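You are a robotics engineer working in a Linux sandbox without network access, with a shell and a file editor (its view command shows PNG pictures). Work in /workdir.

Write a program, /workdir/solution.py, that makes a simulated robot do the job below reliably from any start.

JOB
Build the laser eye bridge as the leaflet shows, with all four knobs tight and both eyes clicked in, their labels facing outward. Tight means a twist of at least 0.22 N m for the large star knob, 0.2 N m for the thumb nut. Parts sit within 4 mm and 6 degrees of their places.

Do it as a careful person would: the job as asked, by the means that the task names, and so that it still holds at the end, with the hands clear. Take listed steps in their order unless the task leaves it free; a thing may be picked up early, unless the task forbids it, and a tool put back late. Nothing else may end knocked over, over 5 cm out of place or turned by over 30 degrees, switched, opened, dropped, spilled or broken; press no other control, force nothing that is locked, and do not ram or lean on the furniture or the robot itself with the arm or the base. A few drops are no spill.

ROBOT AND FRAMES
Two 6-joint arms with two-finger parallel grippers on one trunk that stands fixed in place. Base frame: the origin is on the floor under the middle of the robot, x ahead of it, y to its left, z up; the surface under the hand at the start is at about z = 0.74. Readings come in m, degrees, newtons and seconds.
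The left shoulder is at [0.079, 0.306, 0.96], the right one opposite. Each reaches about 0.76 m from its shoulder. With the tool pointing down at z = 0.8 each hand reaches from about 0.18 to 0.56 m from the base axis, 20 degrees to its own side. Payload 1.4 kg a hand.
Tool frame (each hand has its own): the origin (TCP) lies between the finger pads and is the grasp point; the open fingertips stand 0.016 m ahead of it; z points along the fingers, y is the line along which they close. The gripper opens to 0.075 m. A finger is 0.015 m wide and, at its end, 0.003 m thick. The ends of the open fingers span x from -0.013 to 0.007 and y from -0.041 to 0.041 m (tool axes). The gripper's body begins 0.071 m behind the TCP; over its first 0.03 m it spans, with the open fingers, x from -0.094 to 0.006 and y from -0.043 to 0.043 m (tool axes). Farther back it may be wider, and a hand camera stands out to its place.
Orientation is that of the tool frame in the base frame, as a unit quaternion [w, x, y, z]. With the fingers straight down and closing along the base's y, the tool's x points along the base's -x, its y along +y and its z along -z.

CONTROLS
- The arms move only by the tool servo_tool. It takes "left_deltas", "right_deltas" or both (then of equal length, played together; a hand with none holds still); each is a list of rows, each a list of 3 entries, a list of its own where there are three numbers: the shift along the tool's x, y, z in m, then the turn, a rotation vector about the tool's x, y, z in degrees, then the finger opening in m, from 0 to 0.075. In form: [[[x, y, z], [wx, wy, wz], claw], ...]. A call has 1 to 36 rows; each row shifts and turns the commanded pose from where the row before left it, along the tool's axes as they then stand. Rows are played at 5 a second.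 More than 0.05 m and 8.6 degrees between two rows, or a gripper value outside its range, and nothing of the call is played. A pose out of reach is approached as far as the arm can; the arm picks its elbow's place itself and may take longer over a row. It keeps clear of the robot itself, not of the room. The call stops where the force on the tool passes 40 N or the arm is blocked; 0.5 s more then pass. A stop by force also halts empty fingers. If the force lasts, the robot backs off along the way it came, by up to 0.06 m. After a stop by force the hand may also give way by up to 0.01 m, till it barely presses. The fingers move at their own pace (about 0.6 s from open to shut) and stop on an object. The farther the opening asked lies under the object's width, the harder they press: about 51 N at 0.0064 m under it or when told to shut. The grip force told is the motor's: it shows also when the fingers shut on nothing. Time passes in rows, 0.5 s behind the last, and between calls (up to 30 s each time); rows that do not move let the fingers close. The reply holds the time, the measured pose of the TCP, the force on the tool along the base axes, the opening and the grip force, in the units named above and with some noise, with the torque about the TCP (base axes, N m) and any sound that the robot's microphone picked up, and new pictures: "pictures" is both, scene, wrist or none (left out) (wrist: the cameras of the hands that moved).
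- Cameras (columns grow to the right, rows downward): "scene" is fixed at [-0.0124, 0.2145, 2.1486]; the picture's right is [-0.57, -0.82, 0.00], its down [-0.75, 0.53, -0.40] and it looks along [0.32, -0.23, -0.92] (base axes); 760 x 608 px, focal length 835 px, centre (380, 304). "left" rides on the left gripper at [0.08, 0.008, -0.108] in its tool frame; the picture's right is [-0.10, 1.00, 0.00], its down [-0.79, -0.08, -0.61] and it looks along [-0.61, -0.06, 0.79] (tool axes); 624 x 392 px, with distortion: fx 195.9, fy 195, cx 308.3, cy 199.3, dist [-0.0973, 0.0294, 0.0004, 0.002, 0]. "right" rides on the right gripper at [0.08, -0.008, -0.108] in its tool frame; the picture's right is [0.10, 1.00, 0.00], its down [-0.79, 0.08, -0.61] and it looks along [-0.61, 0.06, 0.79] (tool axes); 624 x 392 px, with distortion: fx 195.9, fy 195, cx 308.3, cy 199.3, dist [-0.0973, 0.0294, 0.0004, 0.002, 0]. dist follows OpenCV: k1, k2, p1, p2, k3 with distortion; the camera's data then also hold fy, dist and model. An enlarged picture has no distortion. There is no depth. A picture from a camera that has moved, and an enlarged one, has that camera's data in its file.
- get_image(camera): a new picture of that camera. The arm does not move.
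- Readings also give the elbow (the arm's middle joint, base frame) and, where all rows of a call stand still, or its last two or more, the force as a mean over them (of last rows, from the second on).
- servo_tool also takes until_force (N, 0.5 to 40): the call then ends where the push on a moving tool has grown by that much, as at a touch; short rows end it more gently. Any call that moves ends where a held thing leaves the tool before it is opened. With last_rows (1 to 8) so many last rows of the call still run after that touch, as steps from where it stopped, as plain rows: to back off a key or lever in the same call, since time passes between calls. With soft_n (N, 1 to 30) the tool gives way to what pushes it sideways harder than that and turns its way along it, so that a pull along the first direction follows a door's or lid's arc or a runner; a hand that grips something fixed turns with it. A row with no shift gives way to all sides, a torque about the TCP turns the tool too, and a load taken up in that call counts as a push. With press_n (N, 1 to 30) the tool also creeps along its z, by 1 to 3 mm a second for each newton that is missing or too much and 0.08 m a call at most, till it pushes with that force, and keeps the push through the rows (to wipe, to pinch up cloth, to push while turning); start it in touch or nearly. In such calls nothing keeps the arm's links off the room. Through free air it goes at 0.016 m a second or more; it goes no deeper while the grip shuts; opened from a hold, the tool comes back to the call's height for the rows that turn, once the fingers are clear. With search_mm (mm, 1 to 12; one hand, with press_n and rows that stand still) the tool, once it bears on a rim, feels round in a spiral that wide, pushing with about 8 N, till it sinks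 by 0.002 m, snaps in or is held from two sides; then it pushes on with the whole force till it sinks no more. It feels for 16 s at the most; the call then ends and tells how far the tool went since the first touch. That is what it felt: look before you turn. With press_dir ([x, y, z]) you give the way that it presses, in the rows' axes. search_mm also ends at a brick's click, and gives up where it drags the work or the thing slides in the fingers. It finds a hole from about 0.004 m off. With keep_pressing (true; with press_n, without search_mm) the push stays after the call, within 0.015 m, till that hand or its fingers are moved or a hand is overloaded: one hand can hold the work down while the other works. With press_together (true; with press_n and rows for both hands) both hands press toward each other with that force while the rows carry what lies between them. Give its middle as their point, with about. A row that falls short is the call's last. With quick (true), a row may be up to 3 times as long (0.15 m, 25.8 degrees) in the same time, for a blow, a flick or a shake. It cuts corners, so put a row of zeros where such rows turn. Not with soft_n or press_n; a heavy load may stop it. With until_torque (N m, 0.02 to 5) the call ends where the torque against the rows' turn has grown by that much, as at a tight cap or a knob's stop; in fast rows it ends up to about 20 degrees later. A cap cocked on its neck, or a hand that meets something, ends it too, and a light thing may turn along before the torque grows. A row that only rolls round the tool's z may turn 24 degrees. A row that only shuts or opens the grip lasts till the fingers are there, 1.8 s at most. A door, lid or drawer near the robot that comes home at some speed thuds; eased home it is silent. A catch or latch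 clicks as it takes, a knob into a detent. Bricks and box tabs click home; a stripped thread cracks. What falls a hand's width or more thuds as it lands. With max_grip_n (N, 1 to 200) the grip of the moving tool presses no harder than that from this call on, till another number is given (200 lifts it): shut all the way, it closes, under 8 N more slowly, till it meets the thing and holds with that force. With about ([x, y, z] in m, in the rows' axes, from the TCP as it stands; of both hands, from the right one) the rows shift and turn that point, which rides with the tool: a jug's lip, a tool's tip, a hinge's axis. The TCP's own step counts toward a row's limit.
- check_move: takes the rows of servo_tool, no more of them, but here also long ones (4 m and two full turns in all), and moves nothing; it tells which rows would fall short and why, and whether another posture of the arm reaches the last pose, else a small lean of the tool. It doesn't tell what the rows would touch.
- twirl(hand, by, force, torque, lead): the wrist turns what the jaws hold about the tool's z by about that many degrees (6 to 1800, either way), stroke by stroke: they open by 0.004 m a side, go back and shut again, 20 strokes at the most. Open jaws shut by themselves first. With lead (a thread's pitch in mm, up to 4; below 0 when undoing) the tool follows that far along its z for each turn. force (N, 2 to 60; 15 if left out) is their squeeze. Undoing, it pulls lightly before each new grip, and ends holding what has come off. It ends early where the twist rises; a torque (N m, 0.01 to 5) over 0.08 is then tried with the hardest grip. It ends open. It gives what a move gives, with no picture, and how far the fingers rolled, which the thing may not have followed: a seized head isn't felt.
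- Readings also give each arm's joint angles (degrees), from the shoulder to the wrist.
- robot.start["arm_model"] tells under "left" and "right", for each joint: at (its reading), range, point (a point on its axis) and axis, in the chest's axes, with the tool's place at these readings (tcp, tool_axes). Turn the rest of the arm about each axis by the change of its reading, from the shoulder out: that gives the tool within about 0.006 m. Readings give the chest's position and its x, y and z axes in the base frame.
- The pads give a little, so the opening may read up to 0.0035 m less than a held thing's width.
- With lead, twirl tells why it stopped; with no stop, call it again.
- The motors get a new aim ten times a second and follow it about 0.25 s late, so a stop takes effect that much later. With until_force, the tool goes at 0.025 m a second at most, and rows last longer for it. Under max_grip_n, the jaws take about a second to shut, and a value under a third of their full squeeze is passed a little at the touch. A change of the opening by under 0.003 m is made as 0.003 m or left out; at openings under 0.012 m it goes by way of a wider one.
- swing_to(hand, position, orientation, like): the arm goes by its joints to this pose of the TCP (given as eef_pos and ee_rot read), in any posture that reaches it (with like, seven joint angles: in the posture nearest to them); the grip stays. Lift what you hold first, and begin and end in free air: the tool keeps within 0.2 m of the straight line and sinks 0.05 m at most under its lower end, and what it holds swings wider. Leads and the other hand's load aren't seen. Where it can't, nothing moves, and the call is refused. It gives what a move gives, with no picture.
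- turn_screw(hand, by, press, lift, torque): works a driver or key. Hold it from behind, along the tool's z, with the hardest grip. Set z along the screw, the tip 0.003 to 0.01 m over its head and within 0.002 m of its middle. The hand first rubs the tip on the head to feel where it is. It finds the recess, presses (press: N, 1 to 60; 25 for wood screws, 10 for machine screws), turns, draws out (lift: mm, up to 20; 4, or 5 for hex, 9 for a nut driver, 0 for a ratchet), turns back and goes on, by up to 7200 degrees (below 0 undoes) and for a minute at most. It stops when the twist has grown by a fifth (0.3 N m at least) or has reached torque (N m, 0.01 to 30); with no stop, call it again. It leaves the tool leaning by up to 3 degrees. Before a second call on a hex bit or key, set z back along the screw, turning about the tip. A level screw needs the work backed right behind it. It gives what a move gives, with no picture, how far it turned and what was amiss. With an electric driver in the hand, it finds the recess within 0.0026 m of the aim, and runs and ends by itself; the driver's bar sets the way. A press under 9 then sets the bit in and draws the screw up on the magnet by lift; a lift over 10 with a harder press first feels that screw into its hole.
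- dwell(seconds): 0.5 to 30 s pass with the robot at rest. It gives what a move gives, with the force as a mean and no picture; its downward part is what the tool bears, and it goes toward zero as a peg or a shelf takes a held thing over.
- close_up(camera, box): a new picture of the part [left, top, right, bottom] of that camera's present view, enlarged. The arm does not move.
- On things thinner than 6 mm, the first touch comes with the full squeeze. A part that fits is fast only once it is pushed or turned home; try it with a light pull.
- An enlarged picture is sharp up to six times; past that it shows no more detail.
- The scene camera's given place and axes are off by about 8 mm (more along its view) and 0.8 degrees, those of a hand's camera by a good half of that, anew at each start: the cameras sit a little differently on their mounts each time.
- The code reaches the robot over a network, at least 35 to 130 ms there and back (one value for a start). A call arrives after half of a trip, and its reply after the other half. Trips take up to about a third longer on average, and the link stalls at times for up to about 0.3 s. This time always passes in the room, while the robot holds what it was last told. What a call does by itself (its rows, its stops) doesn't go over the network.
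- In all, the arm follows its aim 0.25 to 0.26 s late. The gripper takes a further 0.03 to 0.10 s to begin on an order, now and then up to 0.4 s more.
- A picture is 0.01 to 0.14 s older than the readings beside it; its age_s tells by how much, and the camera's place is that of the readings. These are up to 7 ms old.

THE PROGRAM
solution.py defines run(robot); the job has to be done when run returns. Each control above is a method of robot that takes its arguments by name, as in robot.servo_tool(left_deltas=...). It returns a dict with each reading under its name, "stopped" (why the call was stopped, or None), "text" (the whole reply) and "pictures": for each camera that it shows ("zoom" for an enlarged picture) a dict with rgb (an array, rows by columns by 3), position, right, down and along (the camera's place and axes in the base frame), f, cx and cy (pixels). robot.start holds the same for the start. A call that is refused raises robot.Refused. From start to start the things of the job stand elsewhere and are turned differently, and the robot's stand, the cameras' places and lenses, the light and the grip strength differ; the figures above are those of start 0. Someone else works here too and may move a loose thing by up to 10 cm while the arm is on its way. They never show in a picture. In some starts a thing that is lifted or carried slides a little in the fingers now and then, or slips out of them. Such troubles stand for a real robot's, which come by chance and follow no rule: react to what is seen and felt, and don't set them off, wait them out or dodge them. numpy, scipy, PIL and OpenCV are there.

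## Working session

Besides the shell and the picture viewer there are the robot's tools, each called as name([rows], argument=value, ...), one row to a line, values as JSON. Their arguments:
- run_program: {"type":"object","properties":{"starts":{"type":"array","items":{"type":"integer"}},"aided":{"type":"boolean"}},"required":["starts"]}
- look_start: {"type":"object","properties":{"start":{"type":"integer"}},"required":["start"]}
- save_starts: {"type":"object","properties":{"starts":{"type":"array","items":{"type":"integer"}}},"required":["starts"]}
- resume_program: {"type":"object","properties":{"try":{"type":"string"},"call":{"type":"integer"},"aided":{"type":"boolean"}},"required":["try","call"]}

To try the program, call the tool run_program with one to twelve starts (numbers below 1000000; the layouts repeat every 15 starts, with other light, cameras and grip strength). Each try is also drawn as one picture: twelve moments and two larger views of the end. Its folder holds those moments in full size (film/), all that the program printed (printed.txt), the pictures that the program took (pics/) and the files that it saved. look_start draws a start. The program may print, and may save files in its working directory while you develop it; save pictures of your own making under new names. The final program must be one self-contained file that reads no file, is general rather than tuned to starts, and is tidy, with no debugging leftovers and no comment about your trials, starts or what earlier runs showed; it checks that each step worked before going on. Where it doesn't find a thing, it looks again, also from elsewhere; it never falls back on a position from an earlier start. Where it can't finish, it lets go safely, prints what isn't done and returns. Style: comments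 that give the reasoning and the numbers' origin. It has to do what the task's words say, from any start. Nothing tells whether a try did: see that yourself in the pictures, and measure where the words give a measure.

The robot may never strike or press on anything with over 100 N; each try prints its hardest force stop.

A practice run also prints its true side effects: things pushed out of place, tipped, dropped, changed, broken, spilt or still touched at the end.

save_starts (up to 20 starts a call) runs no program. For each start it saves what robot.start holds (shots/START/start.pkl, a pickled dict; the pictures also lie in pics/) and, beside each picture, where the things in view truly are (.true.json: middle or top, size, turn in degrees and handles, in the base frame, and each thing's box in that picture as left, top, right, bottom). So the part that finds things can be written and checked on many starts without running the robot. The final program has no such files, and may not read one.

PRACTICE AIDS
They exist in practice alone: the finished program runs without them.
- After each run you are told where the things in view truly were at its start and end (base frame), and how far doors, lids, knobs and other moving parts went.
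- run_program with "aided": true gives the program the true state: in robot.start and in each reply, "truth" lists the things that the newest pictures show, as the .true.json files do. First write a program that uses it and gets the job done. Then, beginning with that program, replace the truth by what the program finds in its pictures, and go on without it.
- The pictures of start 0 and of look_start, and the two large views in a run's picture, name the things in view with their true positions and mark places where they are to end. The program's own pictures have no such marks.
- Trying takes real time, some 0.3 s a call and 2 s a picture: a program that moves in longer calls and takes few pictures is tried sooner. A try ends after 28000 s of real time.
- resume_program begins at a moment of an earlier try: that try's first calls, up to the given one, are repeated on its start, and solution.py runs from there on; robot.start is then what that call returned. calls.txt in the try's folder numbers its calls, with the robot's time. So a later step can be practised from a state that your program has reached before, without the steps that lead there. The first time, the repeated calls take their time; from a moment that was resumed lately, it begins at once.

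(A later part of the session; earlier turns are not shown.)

```bash
cd /workdir && cat src/40_arm.py src/50_bench.py
```

```text
# ----------------------------------------------------------------------------------------------
# An arm: its calibration, its camera, and motion that allows for soft, sticky joints
# ----------------------------------------------------------------------------------------------

OPEN, MOST_ROWS = 0.075, 36             # the robot's limits
ALTERED = "out of reach"                # a reply with these words leaves the commanded pose in doubt
# From pushing on the table and from the lag of the readings behind the command.
STIFFNESS = np.array([80., 80., 80., 10., 10., 10.])                    # N m a radian
FRICTION = np.array([0.22, 0.7, 0.45, 0.35, 0.4, 0.3]) * DEG            # how far a command leads a moving joint
SCATTER = np.array([0.08, 0.12, 0.2, 0.15, 0.12, 0.12]) * DEG           # how far off a nudged joint stops
MOST_SAG = np.array([1, 2, 2, 2.5, 2.5, 1.5]) * DEG                     # a greater lag means that the hand is held up
ASTRAY = 8 * DEG                                                        # a greater lag means that rows were left out
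TEAMS = np.array(list(itertools.product((0, 1), repeat=6)))[1:]         # all choices of joints
# The unknowns of a calibration: name, usual values, and how much they may differ from these.
ERRORS = (("zero", np.zeros(6), np.array([1, 1, 1, 3, 3, 2]) * DEG),
          ("root", np.zeros(6), spread([10, 10, 5], 0.7)),
          ("mount", np.zeros(6), spread(6, 0.4)),
          ("play", np.array([0.15, 0.04, 0.01, 0.01, 0.04, 0.04]) * DEG, np.array([3, 2, 1, 1, 2, 2]) * DEG / 100),
          ("droop", np.array([0, 0.15, 0, 0.2, 0.25, 0]) * DEG, np.array([0.001, 2, 2, 2, 1.5, 0.001]) * DEG / 10))


class Calibration:
    """Where an arm and its camera truly are, given its readings.

    Besides an offset of each joint, the whole arm seems shifted and tilted at its root. Seen against
    the base, that error fades as the arm stretches, as if no joint gave more than 8 degrees to it.
    """

    def __init__(self, shoulder, camera, x):
        self.x, self.shoulder = x, frame(p=shoulder)
        self.zero, self.root, mount, self.play, self.droop = (usual + part * size for (_, usual, size), part
                                                              in zip(ERRORS, x.reshape(-1, 6)))
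        self.mount = camera @ pose_of(mount)

    def angles(self, links):
        q = links + self.zero
        q = q + self.droop * gravity_load(q)
        tip, J = levers(q)
        error = np.concatenate([self.root[:3] + np.cross(self.root[3:], tip), self.root[3:] + 0 * tip], -1)
        more = np.linalg.solve(J @ np.swapaxes(J, -1, -2) + 2e-4 * np.eye(6), J @ error[..., None])[..., 0]
        return q + more / np.maximum(np.abs(more).max(-1, keepdims=True) / (8 * DEG), 1)

    def tool(self, links):
        return self.shoulder @ chain(self.angles(links))[3]

    def links(self, T, rounds=4):
        """The inverse of `tool`. Each round leaves about a tenth of the error."""
        angles = joints_for(inverse(self.shoulder) @ T)
        links, reached = angles - self.zero, angles[..., 2] > ELBOW_STRAIGHT + DEG
        for _ in range(rounds):
            links[reached] += angles[reached] - self.angles(links[reached])
        return links


class Arm:
    """`links` are the joint readings less the gears' play; all paths are given in these."""

    def __init__(self, robot, name):
        self.robot, self.name, self.side = robot, name, 1 if name == "left" else -1
        model = robot.start["arm_model"][name]
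        self.shoulder = np.array([*model["point"][0][:2], robot.start["chest position"][2] + model["point"][1][2]])
        self.q = self.from_degrees(model["at"])
        self.camera = inverse(self.read_pose(self.q)) @ given_pose(robot.start["pictures"][name])
        self.calibrate(np.zeros(6 * len(ERRORS)))
        self.centres, self.radii, self.opens = hand_balls(self.side)
        self.slack = np.zeros(6)            # where each gear stands in its play, -1 to 1
        self.sag = np.zeros(6)              # the lead that each joint needs beyond friction and known load
        self.sent, self.aim = self.q.copy(), self.q.copy()       # the command, and the links it is to give
        self.band = FRICTION + self.true.play
        self.width = robot.start[name + "_width"]
        self.opening = min(self.width, OPEN)
        self.reply, self.lens = robot.start, View(robot.start["pictures"][name], name, np.eye(4))
        self.held, self.in_hand, self.heard = None, None, ""
        self.home = self.true.links(shift(0.24, 0.53 * self.side, 0.99) @ pointing(45 * DEG * self.side, 10 * DEG))

    def calibrate(self, x):
        self.true = Calibration(self.shoulder, self.camera, x)

    def from_degrees(self, readings):
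        """The seven readings (one of them a dummy) as the angles of `chain`; the left arm is mirrored."""
        signs = np.array([-self.side, 1, 1, 1, -self.side, -self.side])
        return (np.array(readings, float)[[0, 1, 3, 4, 5, 6]] - [0, 0, 0, 0, 90, 0]) * signs * DEG

    def angles_in(self, reply):
        return self.from_degrees(reply[self.name + "_joint angles"])

    def read_pose(self, q):
        return frame(p=self.shoulder) @ chain(q)[3]

    @property
    def links(self):
        return self.q - self.true.play * self.slack

    @property
    def tool(self):
        return self.true.tool(self.links)

    @property
    def camera_pose(self):
        return self.tool @ self.true.mount

    @property
    def twist(self):
        """The torque that resists a clockwise turn about the upright."""
        return self.reply[self.name + "_moment"][2]

    @property
    def load(self):
        """Points on the held thing, in the tool frame."""
        return place(self.in_hand, self.held.kind.balls) if self.held else None

    def sees(self, tools, points, width):
        """For each tool pose: which points its camera shows, well inside the picture and past the fingers."""
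        local = (points - tools[:, None, :3, 3]) @ tools[:, :3, :3]
        x, y, z = np.moveaxis(place(inverse(self.true.mount), local), -1, 0)
        hidden = hand_shape(width).hides(local.reshape(-1, 3), self.true.mount[:3, 3]).reshape(x.shape)
        return (np.abs(x) < 1.3 * z) & (np.abs(y) < 0.9 * z) & ~hidden

    def balls(self, links, width, load=None):
        """Centres and radii of balls that fill hand and forearm, and the points of a load in the tool frame."""
        elbow, end, wrist, tool = chain(self.true.angles(links))
        width = np.broadcast_to(width, links.shape[:-1])
        hand = self.centres + self.opens[:, None] * width[..., None, None] * Y
        if load is not None:
            hand = np.concatenate([hand, np.broadcast_to(load, hand.shape[:-2] + load.shape)], -2)
        hand = hand @ np.swapaxes(tool[..., :3, :3], -1, -2) + tool[..., None, :3, 3]
        motor = wrist[..., :3, 3] - 0.065 * wrist[..., :3, 0]
        arm = np.stack([motor] + [end + (elbow - end) * t for t in np.linspace(0, 1, 6)], -2)
        radii = np.r_[np.full(7, 0.042), self.radii, np.zeros(0 if load is None else len(load))]
        return self.shoulder + np.concatenate([arm, hand], -2), radii

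    def all_balls(self):
        """The whole arm as it stands."""
        centres, radii = self.balls(self.links, self.width)
        upper = np.linspace(centres[6], self.shoulder - 0.06 * UP, 8)
        return np.vstack([centres, upper]), np.r_[radii, np.full(8, 0.06)]

    # -- readings ------------------------------------------------------------------------------

    @staticmethod
    def refine(q, pose, T, sigma):
        """Joint readings are rounded to 0.1 degrees; a pose read with them is finer."""
        J = jacobian(pose, q) / sigma[:, None]
        return q + np.linalg.solve(J.T @ J + np.eye(6) / (0.04 * DEG) ** 2, J.T @ (difference(T, pose(q)) / sigma))

    def take(self, reply, passed=()):
        """Takes in the readings of a reply. `passed` are the readings expected on the way there."""
        self.reply, before = reply, self.q
        w, *xyz = reply[self.name + "_ee_rot"]
        T = frame(Rotation.from_quat([*xyz, w]).as_matrix(), reply[self.name + "_eef_pos"])
        self.q = self.refine(self.angles_in(reply), self.read_pose, T, spread(0.1, 0.05))
        self.width = reply[self.name + "_width"]
        self.heard += str(reply.get("heard") or "")
        moved = np.where(np.abs(self.q - before) > 0.04 * DEG, self.q - before, 0)
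        self.slack = np.clip(self.slack + moved / np.maximum(self.true.play, 1e-4), -1, 1)
        for q in passed:
            self.slack = np.where(np.abs(self.q - q) > 0.6 * DEG, np.sign(self.q - q), self.slack)

    def view(self, picture):
        self.q = self.refine(self.q, lambda q: self.read_pose(q) @ self.camera, given_pose(picture), spread(0.1, 0.01))
        view = View(picture, self.name, self.camera_pose)
        view.paint(view.mask, hand_shape(self.width), self.tool, 0.5 * MM)
        return view

    # -- motion --------------------------------------------------------------------------------

    def swing(self, q):
        """A move by the joints. Afterwards the commanded pose, which no reading tells, is known."""
        T = self.read_pose(q)
        x, y, z, w = Rotation.from_matrix(T[:3, :3]).as_quat()
        self.take(self.robot.swing_to(hand=self.name, position=T[:3, 3].tolist(), orientation=[w, x, y, z]), [self.q])
        self.sent, self.aim = q.copy(), self.links

    def take_stock(self):
        """In free air, a lead of the command that friction cannot explain has to be sag."""
        self.aim = self.links
        lead = self.sent - self.aim - self.bearing(self.aim)
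        self.sag = np.clip(np.clip(self.sag, lead - 1.5 * self.band, lead + 1.5 * self.band), -MOST_SAG, MOST_SAG)

    def lead_for(self, links, force, point):
        """How far the command has to lead the links for a point of the tool to exert a force."""
        return jacobian(lambda q: chain(q + self.true.zero)[3] @ frame(p=point), links)[:3].T @ force / STIFFNESS

    def bearing(self, links):
        """The lead that bears the weight of what the hand holds."""
        if not self.held:
            return np.zeros(6)
        return self.lead_for(links, self.held.kind.weight * UP, place(self.in_hand, self.held.kind.middle))

    @staticmethod
    def rows_to(start, end, opening):
        """Rows that lead the command from one set of joint angles to another, each just under the robot's limit."""
        for count in itertools.count(1):
            poses = chain(np.linspace(start, end, count + 1))[3]
            steps = vector_of(inverse(poses[:-1]) @ poses[1:])
            if length(steps[:, :3]).max() < 0.049 and length(steps[:, 3:]).max() < 8.5 * DEG:
                return [[step[:3].tolist(), (step[3:] / DEG).tolist(), float(opening)] for step in steps]

    def still_rows(self, count):
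        return [[[0, 0, 0], [0, 0, 0], float(self.opening)]] * count

    def follow(self, path, free=True, rest=1, push=0., **options):
        """Drives the links along a path, a row for each entry, and tells why it was stopped, if it was.

        The command of a moving joint is at the front edge of its dead band, that of a resting joint
        in the middle, where the robot's own rounding of the pose does not stir it. `push` is a further
        lead. A path that is not `free` may touch things, so its lag tells nothing about the joints.
        """
        path = np.reshape(path, (-1, 6))
        before, passed = self.links, np.vstack([self.aim, path[:-1]])
        ways = np.sign(path - passed) * (np.abs(path - passed) > 0.003 * DEG)
        rows, commands = [], []
        for links, way, more in zip(path, ways, np.broadcast_to(push, path.shape)):
            command = links + self.band * way + self.bearing(links) + self.sag + more
            rows += self.rows_to(self.sent, command, self.opening)
            commands += list(np.linspace(self.sent, command, len(rows) - len(commands) + 1)[1:])
            self.sent, self.aim = command, links
        rows += self.still_rows(rest)
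        altered = False
        for end in range(MOST_ROWS, len(rows) + MOST_ROWS, MOST_ROWS):
            try:
                reply = self.robot.servo_tool(**{self.name + "_deltas": rows[end - MOST_ROWS:end]}, **options)
            except self.robot.Refused as refusal:
                reply = {**self.robot.dwell(seconds=0.5), "stopped": str(refusal)}
            # Rows are steps: after a call that has ended early, the next ones would lead somewhere else.
            astray = end < len(commands) and np.abs(self.angles_in(reply) - commands[end - 1]).max() > ASTRAY
            if reply["stopped"] or astray:
                self.take(reply)
                self.sent, self.aim = self.q.copy(), self.links
                self.swing(self.q)
                return reply["stopped"] or "it has left its path"
            altered |= ALTERED in reply["text"]
        self.take(reply, passed + self.true.play * self.slack)
        short = length((self.true.tool(self.aim) - self.tool)[:3, 3])           # in free air, 12 mm at most
        if free and (np.abs(self.aim - self.links).max() > ASTRAY or short > 0.022):
            self.sag = np.zeros(6)
            self.swing(self.q)
            return "it fell short of its aim"
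        if altered:
            self.swing(self.q)
        elif free:
            self.learn(ways[-1], self.links - before)
        return None

    def learn(self, way, moved):
        """Corrects the leads: where a joint has moved, the command is at the edge of its dead band."""
        lag = self.aim - self.links
        stirred = (way == 0) * np.sign(moved) * (np.abs(moved) > 0.1 * DEG)
        surprise = lag * np.abs(way) + (lag * np.abs(stirred) - self.band * stirred)
        self.sag = self.sag + surprise * np.where(np.abs(moved) > 0.04 * DEG, 0.3, 0.8)
        self.band = np.clip(self.band + 0.08 * surprise * (way + stirred), 0.4 * FRICTION, 2 * FRICTION)
        self.take_stock()

    @staticmethod
    def paced(corners, pace=1.):
        """A path through joint-space corners, 35 mm or 7 degrees a row, that eases in and out."""
        fine = np.vstack([np.linspace(a, b, 8, endpoint=False) for a, b in zip(corners, corners[1:])] + [corners[-1]])
        poses = chain(fine)[3]
        steps = vector_of(inverse(poses[:-1]) @ poses[1:])
        effort = np.max([length(steps[:, :3]) / 0.035, length(steps[:, 3:]) / (7 * DEG),
                         np.abs(np.diff(fine, axis=0)).max(1) / (7 * DEG)], 0) / pace
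        clock = np.r_[0, np.cumsum(effort + 1e-9)]
        count = int(np.ceil(clock[-1] + 1.5))
        rising, falling = 0.5 * np.arange(1, count + 1), 0.12 * 3. ** np.minimum(np.arange(count), 3)[::-1]
        speeds = np.minimum(np.minimum(rising, falling), 1)
        marks = np.cumsum(speeds) / speeds.sum() * clock[-1]
        return np.stack([np.interp(marks, clock, joint) for joint in fine.T], 1)

    def straight(self, T, pace=0.3):
        """The path on which the tool goes straight to T."""
        start = self.true.tool(self.aim)
        way = difference(T, start)
        share = np.linspace(0, 1, 2 + int(length(way[:3]) / 0.006 + length(way[3:]) / (3 * DEG)))[:, None]
        poses = frame(p=share * way[:3]) @ about(start[:3, 3], pose_of(share * np.r_[0, 0, 0, way[3:]])) @ start
        links = self.true.links(poses[1:])
        if room(links).min() < -3.5 * DEG:
            raise Mishap("a pose is out of reach")
        return self.paced(np.vstack([self.aim, links]), pace)

    def drive(self, path, **options):
        stopped = self.follow(path, **options)
        if stopped:
            raise Mishap("the %s hand did not get there (%s)" % (self.name, stopped))

    def line(self, T, pace=0.3, **options):
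        self.drive(self.straight(T, pace), **options)

    def settle(self, goal, tolerance, point=np.eye(4), rounds=10):
        """Nudges `point`, a frame on the tool, till it is within `tolerance` of goal.

        Every joint that moves may stop a little off, so as few as will do are used.
        """
        for _ in range(rounds):
            error = difference(goal, self.tool @ point) / tolerance
            if np.abs(error).max() < 1:
                return True
            J = jacobian(lambda links: self.true.tool(links) @ point, self.links) / tolerance[:, None]
            parts = J * TEAMS[:, None]
            across = np.swapaxes(parts, 1, 2)
            steps = np.linalg.solve(across @ parts + np.eye(6) / (3 * DEG) ** 2, across @ error[:, None])[..., 0]
            expected = (error - steps @ J.T) ** 2 + TEAMS @ (J * SCATTER).T ** 2
            self.nudge(steps[(expected ** 2).sum(1).argmin()])
        return np.abs(difference(goal, self.tool @ point) / tolerance).max() < 1

    def nudge(self, step, shares=(1,), **options):
        self.aim = self.links
        self.drive(self.aim + np.outer(shares, step), **options)

    def bear_down(self, tools, force, **options):
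        """Leads the tool through poses while the fingers push; tells why it was stopped, if it was."""
        path = self.true.links(np.array(tools))
        push = [self.lead_for(links, -force * UP, PINCH) for links in path]
        return self.follow(path, free=False, rest=2, push=push, **options)

    def dip(self, point):
        """The turn of the shoulder that lowers a frame on the tool, for each metre."""
        return np.array([0, -1 / jacobian(lambda links: self.true.tool(links) @ point, self.links)[2, 1], 0, 0, 0, 0])

    def relax(self):
        """Takes the command back to where the links are, so that the hand pushes on nothing."""
        self.nudge(np.zeros(6), [0], free=False)

    def grip(self, opening):
        self.opening = opening
        self.take(self.robot.servo_tool(**{self.name + "_deltas": self.still_rows(2)}))
        if ALTERED in self.reply["text"]:
            self.swing(self.q)


# ----------------------------------------------------------------------------------------------
# The bench: what stands where, looking at it, and moving through it
# ----------------------------------------------------------------------------------------------

PARTS = {BAR: 1, STRIP: 1, POST: 2, HANGER: 2, EYE: 2, STAR_KNOB: 2, THUMB_NUT: 2, SPACER: 2}
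FURNITURE = [(shift(0.5, 0, TABLE - 0.5), 2, 2, 0.5, 0, 0),           # the table
             (shift(0, 0, 0.8), 0.165, 0.47, 0.1, 0, 0)]              # the stand that carries the arms
# Until the table is surveyed, the hands stay over the height of a post and short of the leaflet's top.
UNSURVEYED = [(shift(0.6, 0, TABLE), 0.45, 1, 0.165, 0, 0), (shift(1, 0, TABLE), 0.25, 1, 0.26, 0, 0)]
BERTH = 0.02                    # kept from everything in transit; the arm cuts corners by about half of it
LEAST_REACH = 0.13              # nearer to the first joint's axis, a small step of the wrist swings the whole arm
# Ways to raise the hand before and after a transit: turns of shoulder, elbow and wrist.
RAISES = np.array([(0, *three, 0, 0) for three in ((0, 0, 0), (-7, 0, 7), (-15, 0, 15), (-15, 0, 0), (-35, 20, 15),
                                                   (-28, 0, 28), (-30, 0, 0), (-53, 25, 28), (-57, 15, 42))]) * DEG


class Thing:
    """A thing and its pose. It is `loose` while it is a part that is not built in yet, `sure` once no
    flip of that pose is in question, and `proven` once a close look has shown it clearly."""

    def __init__(self, kind, T, built=False):
        self.kind, self.T = kind, T
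        self.loose, self.sure, self.proven = kind in PARTS and not built, not kind.markings, False

    @property
    def middle(self):
        return place(self.T, self.kind.middle)

    def obstacles(self):
        rows = self.kind.obstacles(self.T, 0 if self.kind in PARTS or self.kind is BASE else 3 * MM)
        if self.kind is BAR and not self.loose:         # a curtain under it: a hand there could not rise
            rows.append((self.T @ shift(z=-0.07), SOCKET_X * MM, 2 * MM, 0.07, 0, 0))
        return rows


class SceneCamera:
    name = "scene"

    def __init__(self, robot):
        self.camera_pose = given_pose(robot.start["pictures"]["scene"])
        self.lens = self.view(robot.start["pictures"]["scene"])

    def view(self, picture):
        return View(picture, self.name, self.camera_pose)


class Bench:
    def __init__(self, robot):
        self.robot, self.scene = robot, SceneCamera(robot)
        self.arms = [Arm(robot, "left"), Arm(robot, "right")]
        self.things, self.unknown = [], UNSURVEYED
        self.lost = []                  # things that a close look has not found where they were thought to be
        self.chance = np.random.default_rng(0)

    def all_of(self, kind):
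        return [thing for thing in self.things if thing.kind is kind]

    def forget(self, thing):
        self.things.remove(thing)
        self.lost.append(thing)

    def around(self, point, radius, without=()):
        """Shapes and poses of the things that come within `radius` of a point."""
        return [(thing.kind.shape, thing.T) for thing in self.things
                if thing not in without and length(thing.middle - point) < radius + thing.kind.radius]

    # -- pictures ------------------------------------------------------------------------------

    def look(self, camera, points=None, margin=0.):
        """A new picture, enlarged round the given points if there are any."""
        if points is None:
            picture = self.robot.get_image(camera=camera.name)["pictures"][camera.name]
        else:
            lens = camera.lens
            lens.T = camera.camera_pose
            pixels = np.clip(lens.project(points)[0], 0, lens.size)
            low, high = pixels.min(0), pixels.max(0)
            size = (high - low + 2 * lens.pixels(np.mean(points, 0), margin)) / lens.size
            size = np.clip(size.max(), 1 / 6, 0.98) * lens.size            # sharp up to six times
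            corner = np.clip((low + high - size) / 2, 0, lens.size - size)
            box = [int(value) for value in (*corner, *(corner + size))]
            picture = self.robot.close_up(camera=camera.name, box=box)["pictures"]["zoom"]
        view = camera.view(picture)
        for arm in self.arms:
            if arm is not camera:
                centres, radii = arm.all_balls()
                view.paint_balls(view.mask, centres, radii + 0.01)
        return view

    def postures(self, arm):
        """Random postures with a fairly upright hand over the table, and their tool poses."""
        low, high = np.array([[-85, -15, 31, 10, -45, -85], [85, 75, 130, 78, 45, 85]]) * DEG
        links = self.chance.uniform(low, high, (40000, 6))
        tools = arm.true.tool(links)
        good = (np.abs(tools[:, 2, 3] - TABLE - 0.18) < 0.14) & (tools[:, 2, 2] < -np.cos(50 * DEG))
        return links[good], tools[good]

    def vantages(self, points, normals, without=(), count=3):
        """Takes a hand to one place after another from which it sees well the points on faces with
        these normals, and yields its arm there."""
        options = []
        for arm in self.arms:
            links, tools = self.postures(arm)
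            eyes = (tools @ arm.true.mount)[:, :3, 3]
            sight = eyes[:, None] - points
            worth = (np.clip((unit(sight) * normals).sum(2), 0.3, 0.65) - 0.3) / np.maximum(length(sight), 0.2)
            best = np.argsort(-worth.mean(1))[:2000]
            worth = worth[best] * arm.sees(tools[best], points, OPEN)
            order = np.argsort(-worth.mean(1))[:400]
            order = order[self.obstacles().gap(*arm.balls(links[best[order]], OPEN)) > 0.025][:80]
            for i, each in zip(best[order], worth[order]):
                for shape, T in self.around(points.mean(0), 0.15, without):
                    each = each * ~shape.hides(place(inverse(T), points), place(inverse(T), eyes[i]))
                options.append((each.mean() - 0.02 * length(links[i] - arm.links), arm, links[i], eyes[i]))
        for _ in range(count):
            if options:
                _, arm, links, eye = max(options, key=lambda option: option[0])
                options = [option for option in options if length(option[3] - eye) > 0.07]
                self.go(arm, links, OPEN)
                yield arm

    # -- moving --------------------------------------------------------------------------------

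    def obstacles(self, without=(), arm=None):
        """All but the given things; for an arm, also the other arm."""
        rows = FURNITURE + self.unknown
        for thing in self.things:
            if thing not in without and all(thing is not each.held for each in self.arms):
                rows = rows + thing.obstacles()
        for other in self.arms:
            if arm is not None and other is not arm:
                centres, radii = other.all_balls()
                rows = rows + [(frame(p=centre), 0, 0, 0, 0, radius + 0.02)
                               for centre, radius in zip(centres, radii) if radius > 0.03]
                rows.append((other.tool @ shift(z=-0.05), 0.1, 0.07, 0.07, 0, 0))
        return Obstacles(rows)

    def route(self, arm, goal, berth):
        """Joint-space corners of a free way to `goal`, if any: direct, else over raised or random waypoints."""
        obstacles, load, width = self.obstacles(arm=arm), arm.load, arm.width
        ends = np.array([arm.aim, goal])
        tips, gaps = arm.true.tool(ends)[:, :3, 3], obstacles.gap(*arm.balls(ends, width, load))
        least_reach, checked = min(wrist_reach(ends).min() - 0.01, LEAST_REACH), {}

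        def free(a, b):
            key = (a.tobytes(), b.tobytes())
            if key not in checked:
                path = np.linspace(a, b, 3 + int(np.abs(b - a) @ [1, 1, 1, 0.6, 0.6, 0.3] / (2 * DEG)))
                # Near a tight end the berth may be less; it has to widen on the way out.
                away = length(arm.true.tool(path)[:, None, :3, 3] - tips)
                need = np.minimum((gaps + 0.2 * np.maximum(away - 0.02, 0)).min(1), berth) - 2 * MM
                checked[key] = wrist_reach(path).min() > least_reach and all(
                    (obstacles.gap(*arm.balls(path[part::4], width, load)) >= need[part::4]).all()
                    for part in (2, 0, 1, 3) if part < len(path))
            return checked[key]

        def raised(links):
            return np.clip(links + RAISES, np.minimum(links, JOINT_LOW), np.maximum(links, JOINT_HIGH))

        def extent(way):
            return length(np.diff(way, axis=0)).sum()

        starts, finishes = ([via for via in raised(end) if free(end, via)] for end in ends)
        ways = sorted(([ends[0], a, b, goal] for a, b in itertools.product(starts, finishes)), key=extent)
        detours = []
        for _, a, b, _ in itertools.islice(itertools.cycle(ways), 80):
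            via = np.clip((a + b) / 2 + self.chance.normal([0, -20, 10, 0, 0, 0], 18) * DEG, JOINT_LOW, JOINT_HIGH)
            detours.append([ends[0], a, via, b, goal])
        return next((way for way in ways + sorted(detours, key=extent) if all(map(free, way[1:-2], way[2:-1]))), None)

    def go(self, arm, goal, opening=None):
        """Takes an arm to the given links, after the other has made room."""
        for other in self.arms:
            if other is not arm and goal is not arm.home:
                self.park(other)
        if not arm.held and opening is not None and opening < arm.opening:
            arm.grip(opening)
        for share in (1, 0.5, 0.25):            # a narrow way is taken slowly, so that corners are cut less
            way = self.route(arm, goal, share * BERTH)
            if way:
                break
        else:
            raise Mishap("there is no free way for the %s hand" % arm.name)
        arm.drive(arm.paced(way, max(share, 0.4)))
        if not arm.held and opening is not None and opening > arm.opening:
            arm.grip(opening)

    def park(self, arm):
        if np.abs(arm.links - arm.home).max() > 5 * DEG:
            self.go(arm, arm.home)
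```

```bash
cd /workdir && grep -n " c9[6-9] \| c10[0-3] " runs/051_start96/log.txt | cut -c1-420; cat dev/C.py; ls runs/051_start96 | head -20
```

```text
41:[218 c96 552s]     fit reflector strip q 0.30 n 86 [0.58 -1.68 0.29 | -0.65 -0.02 -0.22] pic 7
42:[218 c96 552s]     fit reflector strip q 0.08 n 69 [1.86 -0.45 5.34 | 0.36 -1.32 -0.48] pic 9
43:[218 c96 553s]     fit reflector strip q 0.61 n 80 [2.01 -2.17 1.78 | 1.66 3.38 -1.52] pic 11
44:[218 c96 553s]     fit reflector strip q 0.39 n 146 [-2.22 0.81 4.13 | -1.13 -0.18 -0.53] pic 13
45:[218 c96 553s]     fit reflector strip q 0.29 n 52 [-1.02 0.55 0.70 | -0.95 0.01 -0.57] pic 15
46:[218 c96 553s]     fit reflector strip q 0.66 n 220 [2.30 -2.81 1.97 | -2.25 -1.53 0.29] pic 17
47:[218 c96 553s]     fit reflector strip q 0.54 n 33 [-0.00 -0.50 1.18 | -0.74 -0.33 0.76] pic 19
48:[218 c96 553s]     fit reflector strip q 0.29 n 88 [0.00 -0.84 0.28 | -0.70 -0.10 -0.13] pic 21
49:[218 c96 553s]   picked True moved [-0.01 0.11 -0.30 | -0.18 -0.04 -0.11] in hand pinch [-3.23 -3.85 22.53]
50:[218 c96 553s] === checkpoint 96 reflector strip held
51:[218 c96 555s] ASIDE reflector strip
52:[227 c97 562s]   go right [ 13.  39. 108.  47. -43.  66.] err [-0.13 -0.06 -1.02  0.1   0.44  0.03] 9s
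53:[230 c99 564s] PRINT Step not done, as the right hand did not get there (it fell short of its aim); trying again.
54:[231 c100 565s] === checkpoint 100 reflector strip held
55:[231 c100 567s] ASIDE reflector strip
56:[235 c101 572s]   go right [  3.  45. 101.  62. -38.  47.] err [ 0.2   0.24 -0.73  0.25 -0.14 -0.09] 4s
57:[238 c103 574s] PRINT Step not done, as the right hand did not get there (it fell short of its aim); trying again.
exec(open('/workdir/dev/S.py').read())
_ps=ps
import os;os.chdir('/workdir')
exec(open('/workdir/dev/hooks.py').read())
class F2(Fake): Refused=Exception
def rdir(run): return glob.glob('/workdir/runs/%s*'%run)[0]
def load(run,ck): return restore(F2(0),base64.b64encode(open('%s/ck%04d.bin'%(rdir(run),ck),'rb').read()))
def fitdump(run,n):
    d=Un(io.BytesIO(open('%s/f%04d.bin'%(rdir(run),n),'rb').read())).load();V=[]
    for v,png,mask in d['views']:
        v.image=cv2.imdecode(np.frombuffer(png,np.uint8),1).astype(np.float32);v.mask=cv2.imdecode(np.frombuffer(mask,np.uint8),0);v.grains={};b=cv2.blur(v.image,(2,3))[::3];v.noise=np.median(length(b[:,2::3]-b[:,:-2:3]));V.append(v)
    d['views']=V;return d
def show(ims,c=3,name='v.png'):
    I=[cv2.resize(i,(624,392),interpolation=cv2.INTER_AREA) for i in ims]
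    while len(I)%c: I.append(0*I[0])
    cv2.imwrite('/workdir/'+name,np.vstack([np.hstack(I[i:i+c]) for i in range(0,len(I),c)])[:,:,::-1])
def flip(v,im): return im if v.camera=='scene' else im[::-1,::-1]
calls.txt
ck0078.bin
ck0081.bin
ck0096.bin
ck0100.bin
ck0104.bin
ck0108.bin
ck0112.bin
ck0116.bin
ck0120.bin
ck0125.bin
ck0129.bin
ck0133.bin
ck0137.bin
ck0141.bin
ck0145.bin
ck0149.bin
ck0154.bin
ck0158.bin
ck0162.bin
```

```bash
cd /workdir && sed -n 20,62p runs/051_start96/log.txt | cut -c1-250; cat dev/at.py; cat dev/log.py | head -80
```

```text
[134 c78 534s] === checkpoint 78 reflector strip
[134 c79 535s]   scan scene
[204 c80 538s]   go right [-18.  59.  53.  21.  -4.   1.] err [ 0.05 -0.95  0.28  0.44 -0.32  0.36] 70s
[204 c81 539s]     fit reflector strip q 1.00 n 265 [-1.73 0.82 -0.14 | 0.01 0.45 0.04] pic 1
[204 c81 539s]   votes reflector strip [1. 0.] 0.18/0.06 pic 2
[204 c81 539s] === checkpoint 81 reflector strip
[204 c82 540s]   scan scene
[204 c82 542s] PICK reflector strip [ 674.07 -460.66  747.36] right cost 16.6 tilt 50 open 69 pinch [-18.   0.  16.]
[207 c83 542s]    grip 69.0 -> 69.1 0.1 moved [2.34 -0.64 1.87 | -0.22 -0.70 0.07]
[209 c84 544s]   go right [-9. 68. 54. 16. 28. 27.] err [-0.16 -0.25  0.87 -0.29 -0.26 -0.21] 5s
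[209 c85 544s]     fit reflector strip q 1.00 n 453 [0.16 0.19 -0.36 | -0.11 0.39 -0.05] pic 3
[210 c86 545s]    settle [3.16 0.90 0.00 | -0.19 -0.53 -0.13] -> [-0.24 -0.57 0.38 | -0.64 0.67 -0.45] True 1
[212 c87 545s]    line  err [-2.30 1.74 -2.03 | 0.14 0.17 -0.07] F [-7.2, 0.5, 1.0] sag [ 0.04  0.22 -0.14  0.43  0.22 -0.05]
[212 c88 546s]     fit reflector strip q 1.00 n 423 [0.09 -0.01 0.04 | -0.11 0.33 -0.01] pic 4
[212 c88 546s]    settle [-2.01 1.91 0.00 | 0.22 0.06 -0.02] -> [-2.01 1.91 0.00 | 0.22 0.06 -0.02] True 0
[213 c89 547s]    line  err [-1.24 -0.61 -2.51 | 0.08 0.32 0.12] F [0.4, 0.2, 1.7] sag [ 0.01  0.27 -0.11  0.42  0.16 -0.1 ]
[215 c91 548s]    settle [-1.24 -0.61 -2.51 | 0.08 0.32 0.12] -> [1.05 -0.13 1.04 | -0.90 -0.19 -0.34] True 2
[215 c92 548s]     fit reflector strip q 1.00 n 365 [-0.42 -0.10 -0.43 | -0.17 0.41 -0.05] pic 5
[216 c93 549s]    grip 0.0 -> 23.2 59.8 moved [0.48 0.19 0.40 | 0.01 -0.13 0.02]
[218 c94 551s]    line  err [4.85 -0.82 9.31 | -0.16 -0.94 -0.00] F [-2.3, -0.2, -1.6] sag [-0.03  0.19 -1.23  0.5   0.17 -0.1 ]
[218 c95 551s]     fit reflector strip q 0.32 n 65 [-0.05 -0.94 0.30 | -0.70 -0.07 -0.22] pic 6
[218 c96 552s]     fit reflector strip q 0.30 n 86 [0.58 -1.68 0.29 | -0.65 -0.02 -0.22] pic 7
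[218 c96 552s]     fit reflector strip q 0.08 n 69 [1.86 -0.45 5.34 | 0.36 -1.32 -0.48] pic 9
[218 c96 553s]     fit reflector strip q 0.61 n 80 [2.01 -2.17 1.78 | 1.66 3.38 -1.52] pic 11
[218 c96 553s]     fit reflector strip q 0.39 n 146 [-2.22 0.81 4.13 | -1.13 -0.18 -0.53] pic 13
[218 c96 553s]     fit reflector strip q 0.29 n 52 [-1.02 0.55 0.70 | -0.95 0.01 -0.57] pic 15
[218 c96 553s]     fit reflector strip q 0.66 n 220 [2.30 -2.81 1.97 | -2.25 -1.53 0.29] pic 17
[218 c96 553s]     fit reflector strip q 0.54 n 33 [-0.00 -0.50 1.18 | -0.74 -0.33 0.76] pic 19
[218 c96 553s]     fit reflector strip q 0.29 n 88 [0.00 -0.84 0.28 | -0.70 -0.10 -0.13] pic 21
[218 c96 553s]   picked True moved [-0.01 0.11 -0.30 | -0.18 -0.04 -0.11] in hand pinch [-3.23 -3.85 22.53]
[218 c96 553s] === checkpoint 96 reflector strip held
[218 c96 555s] ASIDE reflector strip
[227 c97 562s]   go right [ 13.  39. 108.  47. -43.  66.] err [-0.13 -0.06 -1.02  0.1   0.44  0.03] 9s
[230 c99 564s] PRINT Step not done, as the right hand did not get there (it fell short of its aim); trying again.
[231 c100 565s] === checkpoint 100 reflector strip held
[231 c100 567s] ASIDE reflector strip
[235 c101 572s]   go right [  3.  45. 101.  62. -38.  47.] err [ 0.2   0.24 -0.73  0.25 -0.14 -0.09] 4s
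[238 c103 574s] PRINT Step not done, as the right hand did not get there (it fell short of its aim); trying again.
[239 c104 575s] === checkpoint 104 reflector strip held
[239 c104 577s] ASIDE reflector strip
[243 c105 581s]   go right [  8.  37. 113.  47. -42.  83.] err [ 0.05  0.12 -0.12 -0.09 -0.07  0.27] 4s
[246 c107 584s] PRINT Step not done, as the right hand did not get there (it fell short of its aim); trying again.
[248 c108 585s] === checkpoint 108 reflector strip held
# at.py RUN:call[:k] ... -> v.png of the debug pictures logged at these calls
import sys,re,glob,cv2,numpy as np
I=[]
for a in sys.argv[1:]:
    run,c,*k=a.split(':');d=glob.glob('/workdir/runs/%s*'%run.replace('_','_start'))[0];k=[int(x) for x in k]+[0,0]
    L=[l for l in open(d+'/log.txt') if ' c%s '%c in l[:16] and ' pic ' in l];l=L[k[0]];print(a,re.sub(r'^\[.*?\] +','',l).strip())
    I.append(cv2.resize(cv2.imread('%s/d%04d.jpg'%(d,int(l.split()[-1])+k[1])),(624,392)))
c=3 if len(I)>4 else 2
while len(I)%c: I.append(0*I[0])
im=np.vstack([np.hstack(I[i:i+c]) for i in range(0,len(I),c)])
cv2.imwrite('/workdir/v.png',cv2.resize(im,None,fx=.8,fy=.8,interpolation=cv2.INTER_AREA))
Dev.v=1
@wrap(globals(),'steady_fit')
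def _(f,shape,T,views,sigma,**k):
    r=f(shape,T,views,sigma,**k)
    if Dev.v>1:
        n=[snap(v,[(shape,r.T)],'%s %.2f'%(NAMES.get(id(shape),'seat'),r.quality),k.get('others',())) for v in views]
        dump(n[0],views,shape=shape,T=T,sigma=sigma,k=k,r=r.T)
        log('    fit',NAMES.get(id(shape),'seat'),'q %.2f n %d'%(r.quality,r.support),ds(difference(r.T,T)),'pic',n[0])
    return r
@wrap(Arm,'settle')
def _(f,self,goal,tol,point=np.eye(4),**k):
    c=Dev.calls;e=difference(goal,self.tool@point);r=f(self,goal,tol,point,**k);log('   settle',ds(e),'->',ds(difference(goal,self.tool@point)),r,Dev.calls-c);return r
@wrap(Arm,'line')
def _(f,self,T,*a,**k):
    r=f(self,T,*a,**k);log('   line',k.get('free',''),'err',ds(difference(T,self.tool)),'F',self.reply[self.name+'_contact_force'],'sag',self.sag/DEG);return r
@wrap(Arm,'grip')
def _(f,self,o,**k):
    T=self.tool;f(self,o,**k)
    if Dev.v>1: log('   grip %.1f -> %.1f'%(o/MM,self.width/MM),self.reply[self.name+'_finger_force'],'moved',ds(difference(self.tool,T)))
@wrap(Bench,'go')
def _(f,self,arm,goal,*a,**k):
    t=Dev.simt;f(self,arm,goal,*a,**k)
    if Dev.v>1: log('  go',arm.name,(goal/DEG).round(),'err',(arm.links-goal)/DEG,'%.0fs'%(Dev.simt-t))
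@wrap(Handling,'pick')
def _(f,self,th,c):
    log('PICK',th.kind.name,th.middle/MM,c.arm.name,'cost %.1f tilt %.0f open %.0f'%(c.cost,np.arccos(-c.tool[2,2])/DEG,c.opening/MM),'pinch',place(inverse(th.T)@c.tool,PINCH)/MM);T=th.T
    r=f(self,th,c);log('  picked',r,'moved',ds(difference(th.T,T)),'in hand pinch',place(inverse(c.arm.in_hand),PINCH)/MM if r else '');return r
@wrap(Handling,'put_down')
def _(f,self,arm,T):
    th=arm.held;log('PUT',th.kind.name,ps(T));f(self,arm,T);log('  put',th in self.bench.things,ds(difference(th.T,T)))
@wrap(Joining,'measure')
def _(f,self,arm,seat,copy,*a):
    h=f(self,arm,seat,copy,*a);m=frame(p=seat.marks.mean(0));log('  measure: part-home',ds(difference(arm.tool@arm.in_hand@m,h@m)),'depth %.1f'%(seat.depth/MM),'seat-nominal',ds(difference(h@m,self.bench.all_of(BASE)[0].T@seat.local@copy@m)));return h
@wrap(Joining,'gauge')
def _(f,self,arm,seat):
    r=f(self,arm,seat);log('  gauge',seat.kind.name,r and '%.1f'%(r/MM),ds(difference(seat.thing.T,seat.home)));return r
@wrap(Handling,'sight')
def _(f,self,cam,th,*a):
    T=th.T;r=f(self,cam,th,*a);d=difference(th.T,T)
    if not r or length(d[:3])>6*MM or length(d[3:])>6*DEG: log('  SIGHT',th.kind.name,bool(r),ds(d),'pic',snap(r,[(th.kind.shape,th.T)],'sight') if r else 0)
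    return r
@wrap(Handling,'set_aside')
def _(f,self,arm):
    log('ASIDE',arm.held.kind.name);f(self,arm)
@wrap(Fastening,'press_home')
def _(f,self,seat):
    log('PRESS');f(self,seat);arm=max(self.bench.arms,key=lambda a:length(a.links-a.home));T=seat.thing.T
    self.votes(seat.thing,T,self.bench.look(arm,place(T,EYE.corners),.02));self.gauge(arm,seat);seat.thing.T=T
_feel=Joining.feel
def _(arm,seat,home):
    T=arm.tool;_feel(arm,seat,home);log('  feel',ds(difference(arm.tool@arm.in_hand,T@arm.in_hand)))
Joining.feel=staticmethod(_)
@wrap(Joining,'caught')
def _(f,self,arm,seat):
    r=f(self,arm,seat);log('  CAUGHT',r);return r
@wrap(Handling,'votes')
def _(f,self,th,T,view):
    r=f(self,th,T,view)
    if th.kind.markings:
        n=snap(view,[(th.kind.shape,T)],'votes %s'%r);c=[]
        for pose in T@th.kind.flips:
            for m in th.kind.markings:
                P=place(pose,m.points);ok=(view.shows(P)&(unit(view.T[:3,3]-P)@pose[:3,:3]@m.normal>.3)).all(0)
                if ok.mean()>.3: a,b=np.log(view.sample(view.project(P[:,ok])[0]).mean(1)+5);c.append('%.2f/%.2f'%((a-b)@m.tint,m.least))
        log('  votes',th.kind.name,r,*c,'pic',n)
    return r
@wrap(Survey,'scan')
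def _(f,self,cam,*a,**k):
    old=list(self.bench.things);f(self,cam,*a,**k);new=self.bench.things
    log('  scan',cam.name,*['-%s %s'%(t.kind.name,(t.middle/MM).round()) for t in old if t not in new],*['+%s %s up%s'%(t.kind.name,(t.middle/MM).round(),t.T[2,:3].round(1)) for t in new if t not in old])
@wrap(Arm,'bear_down')
def _(f,self,tools,force,*a,**k):
    r=f(self,tools,force,*a,**k);log('   bear %.1f'%np.max(force),'err',ds(difference(self.tool,tools[-1])),'F',self.reply[self.name+'_contact_force'],'tw',self.twist,'w %.1f'%(self.width/MM),r or '');return r
@wrap(Fastening,'wrench')
def _(f,self,th):
    r=f(self,th);log('SCREW',th.kind.name,r[0].name,'tilt %.0f stroke %.0f'%(np.arccos(-r[1][2,2])/DEG,r[2]/DEG));return r
def truth(arm):
    if 'truth' not in Dev.spy.start or not arm.held: return ''
    r=Dev.spy.get_image(camera=arm.name);c=place(arm.tool@arm.in_hand,arm.held.kind.middle)
    t=min(r.get('truth',[]),key=lambda t:length(np.array(t.get('centre',[0,0,0]))-c),default=None)
```

```bash
cd /workdir && python dev/at.py 051_96:92 051_96:95 051_96:96:0 051_96:96:5
```

```text
051_96:92 fit reflector strip q 1.00 n 365 [-0.42 -0.10 -0.43 | -0.17 0.41 -0.05] pic 5
051_96:95 fit reflector strip q 0.32 n 65 [-0.05 -0.94 0.30 | -0.70 -0.07 -0.22] pic 6
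051_96:96:0 fit reflector strip q 0.30 n 86 [0.58 -1.68 0.29 | -0.65 -0.02 -0.22] pic 7
051_96:96:5 fit reflector strip q 0.66 n 220 [2.30 -2.81 1.97 | -2.25 -1.53 0.29] pic 17
```

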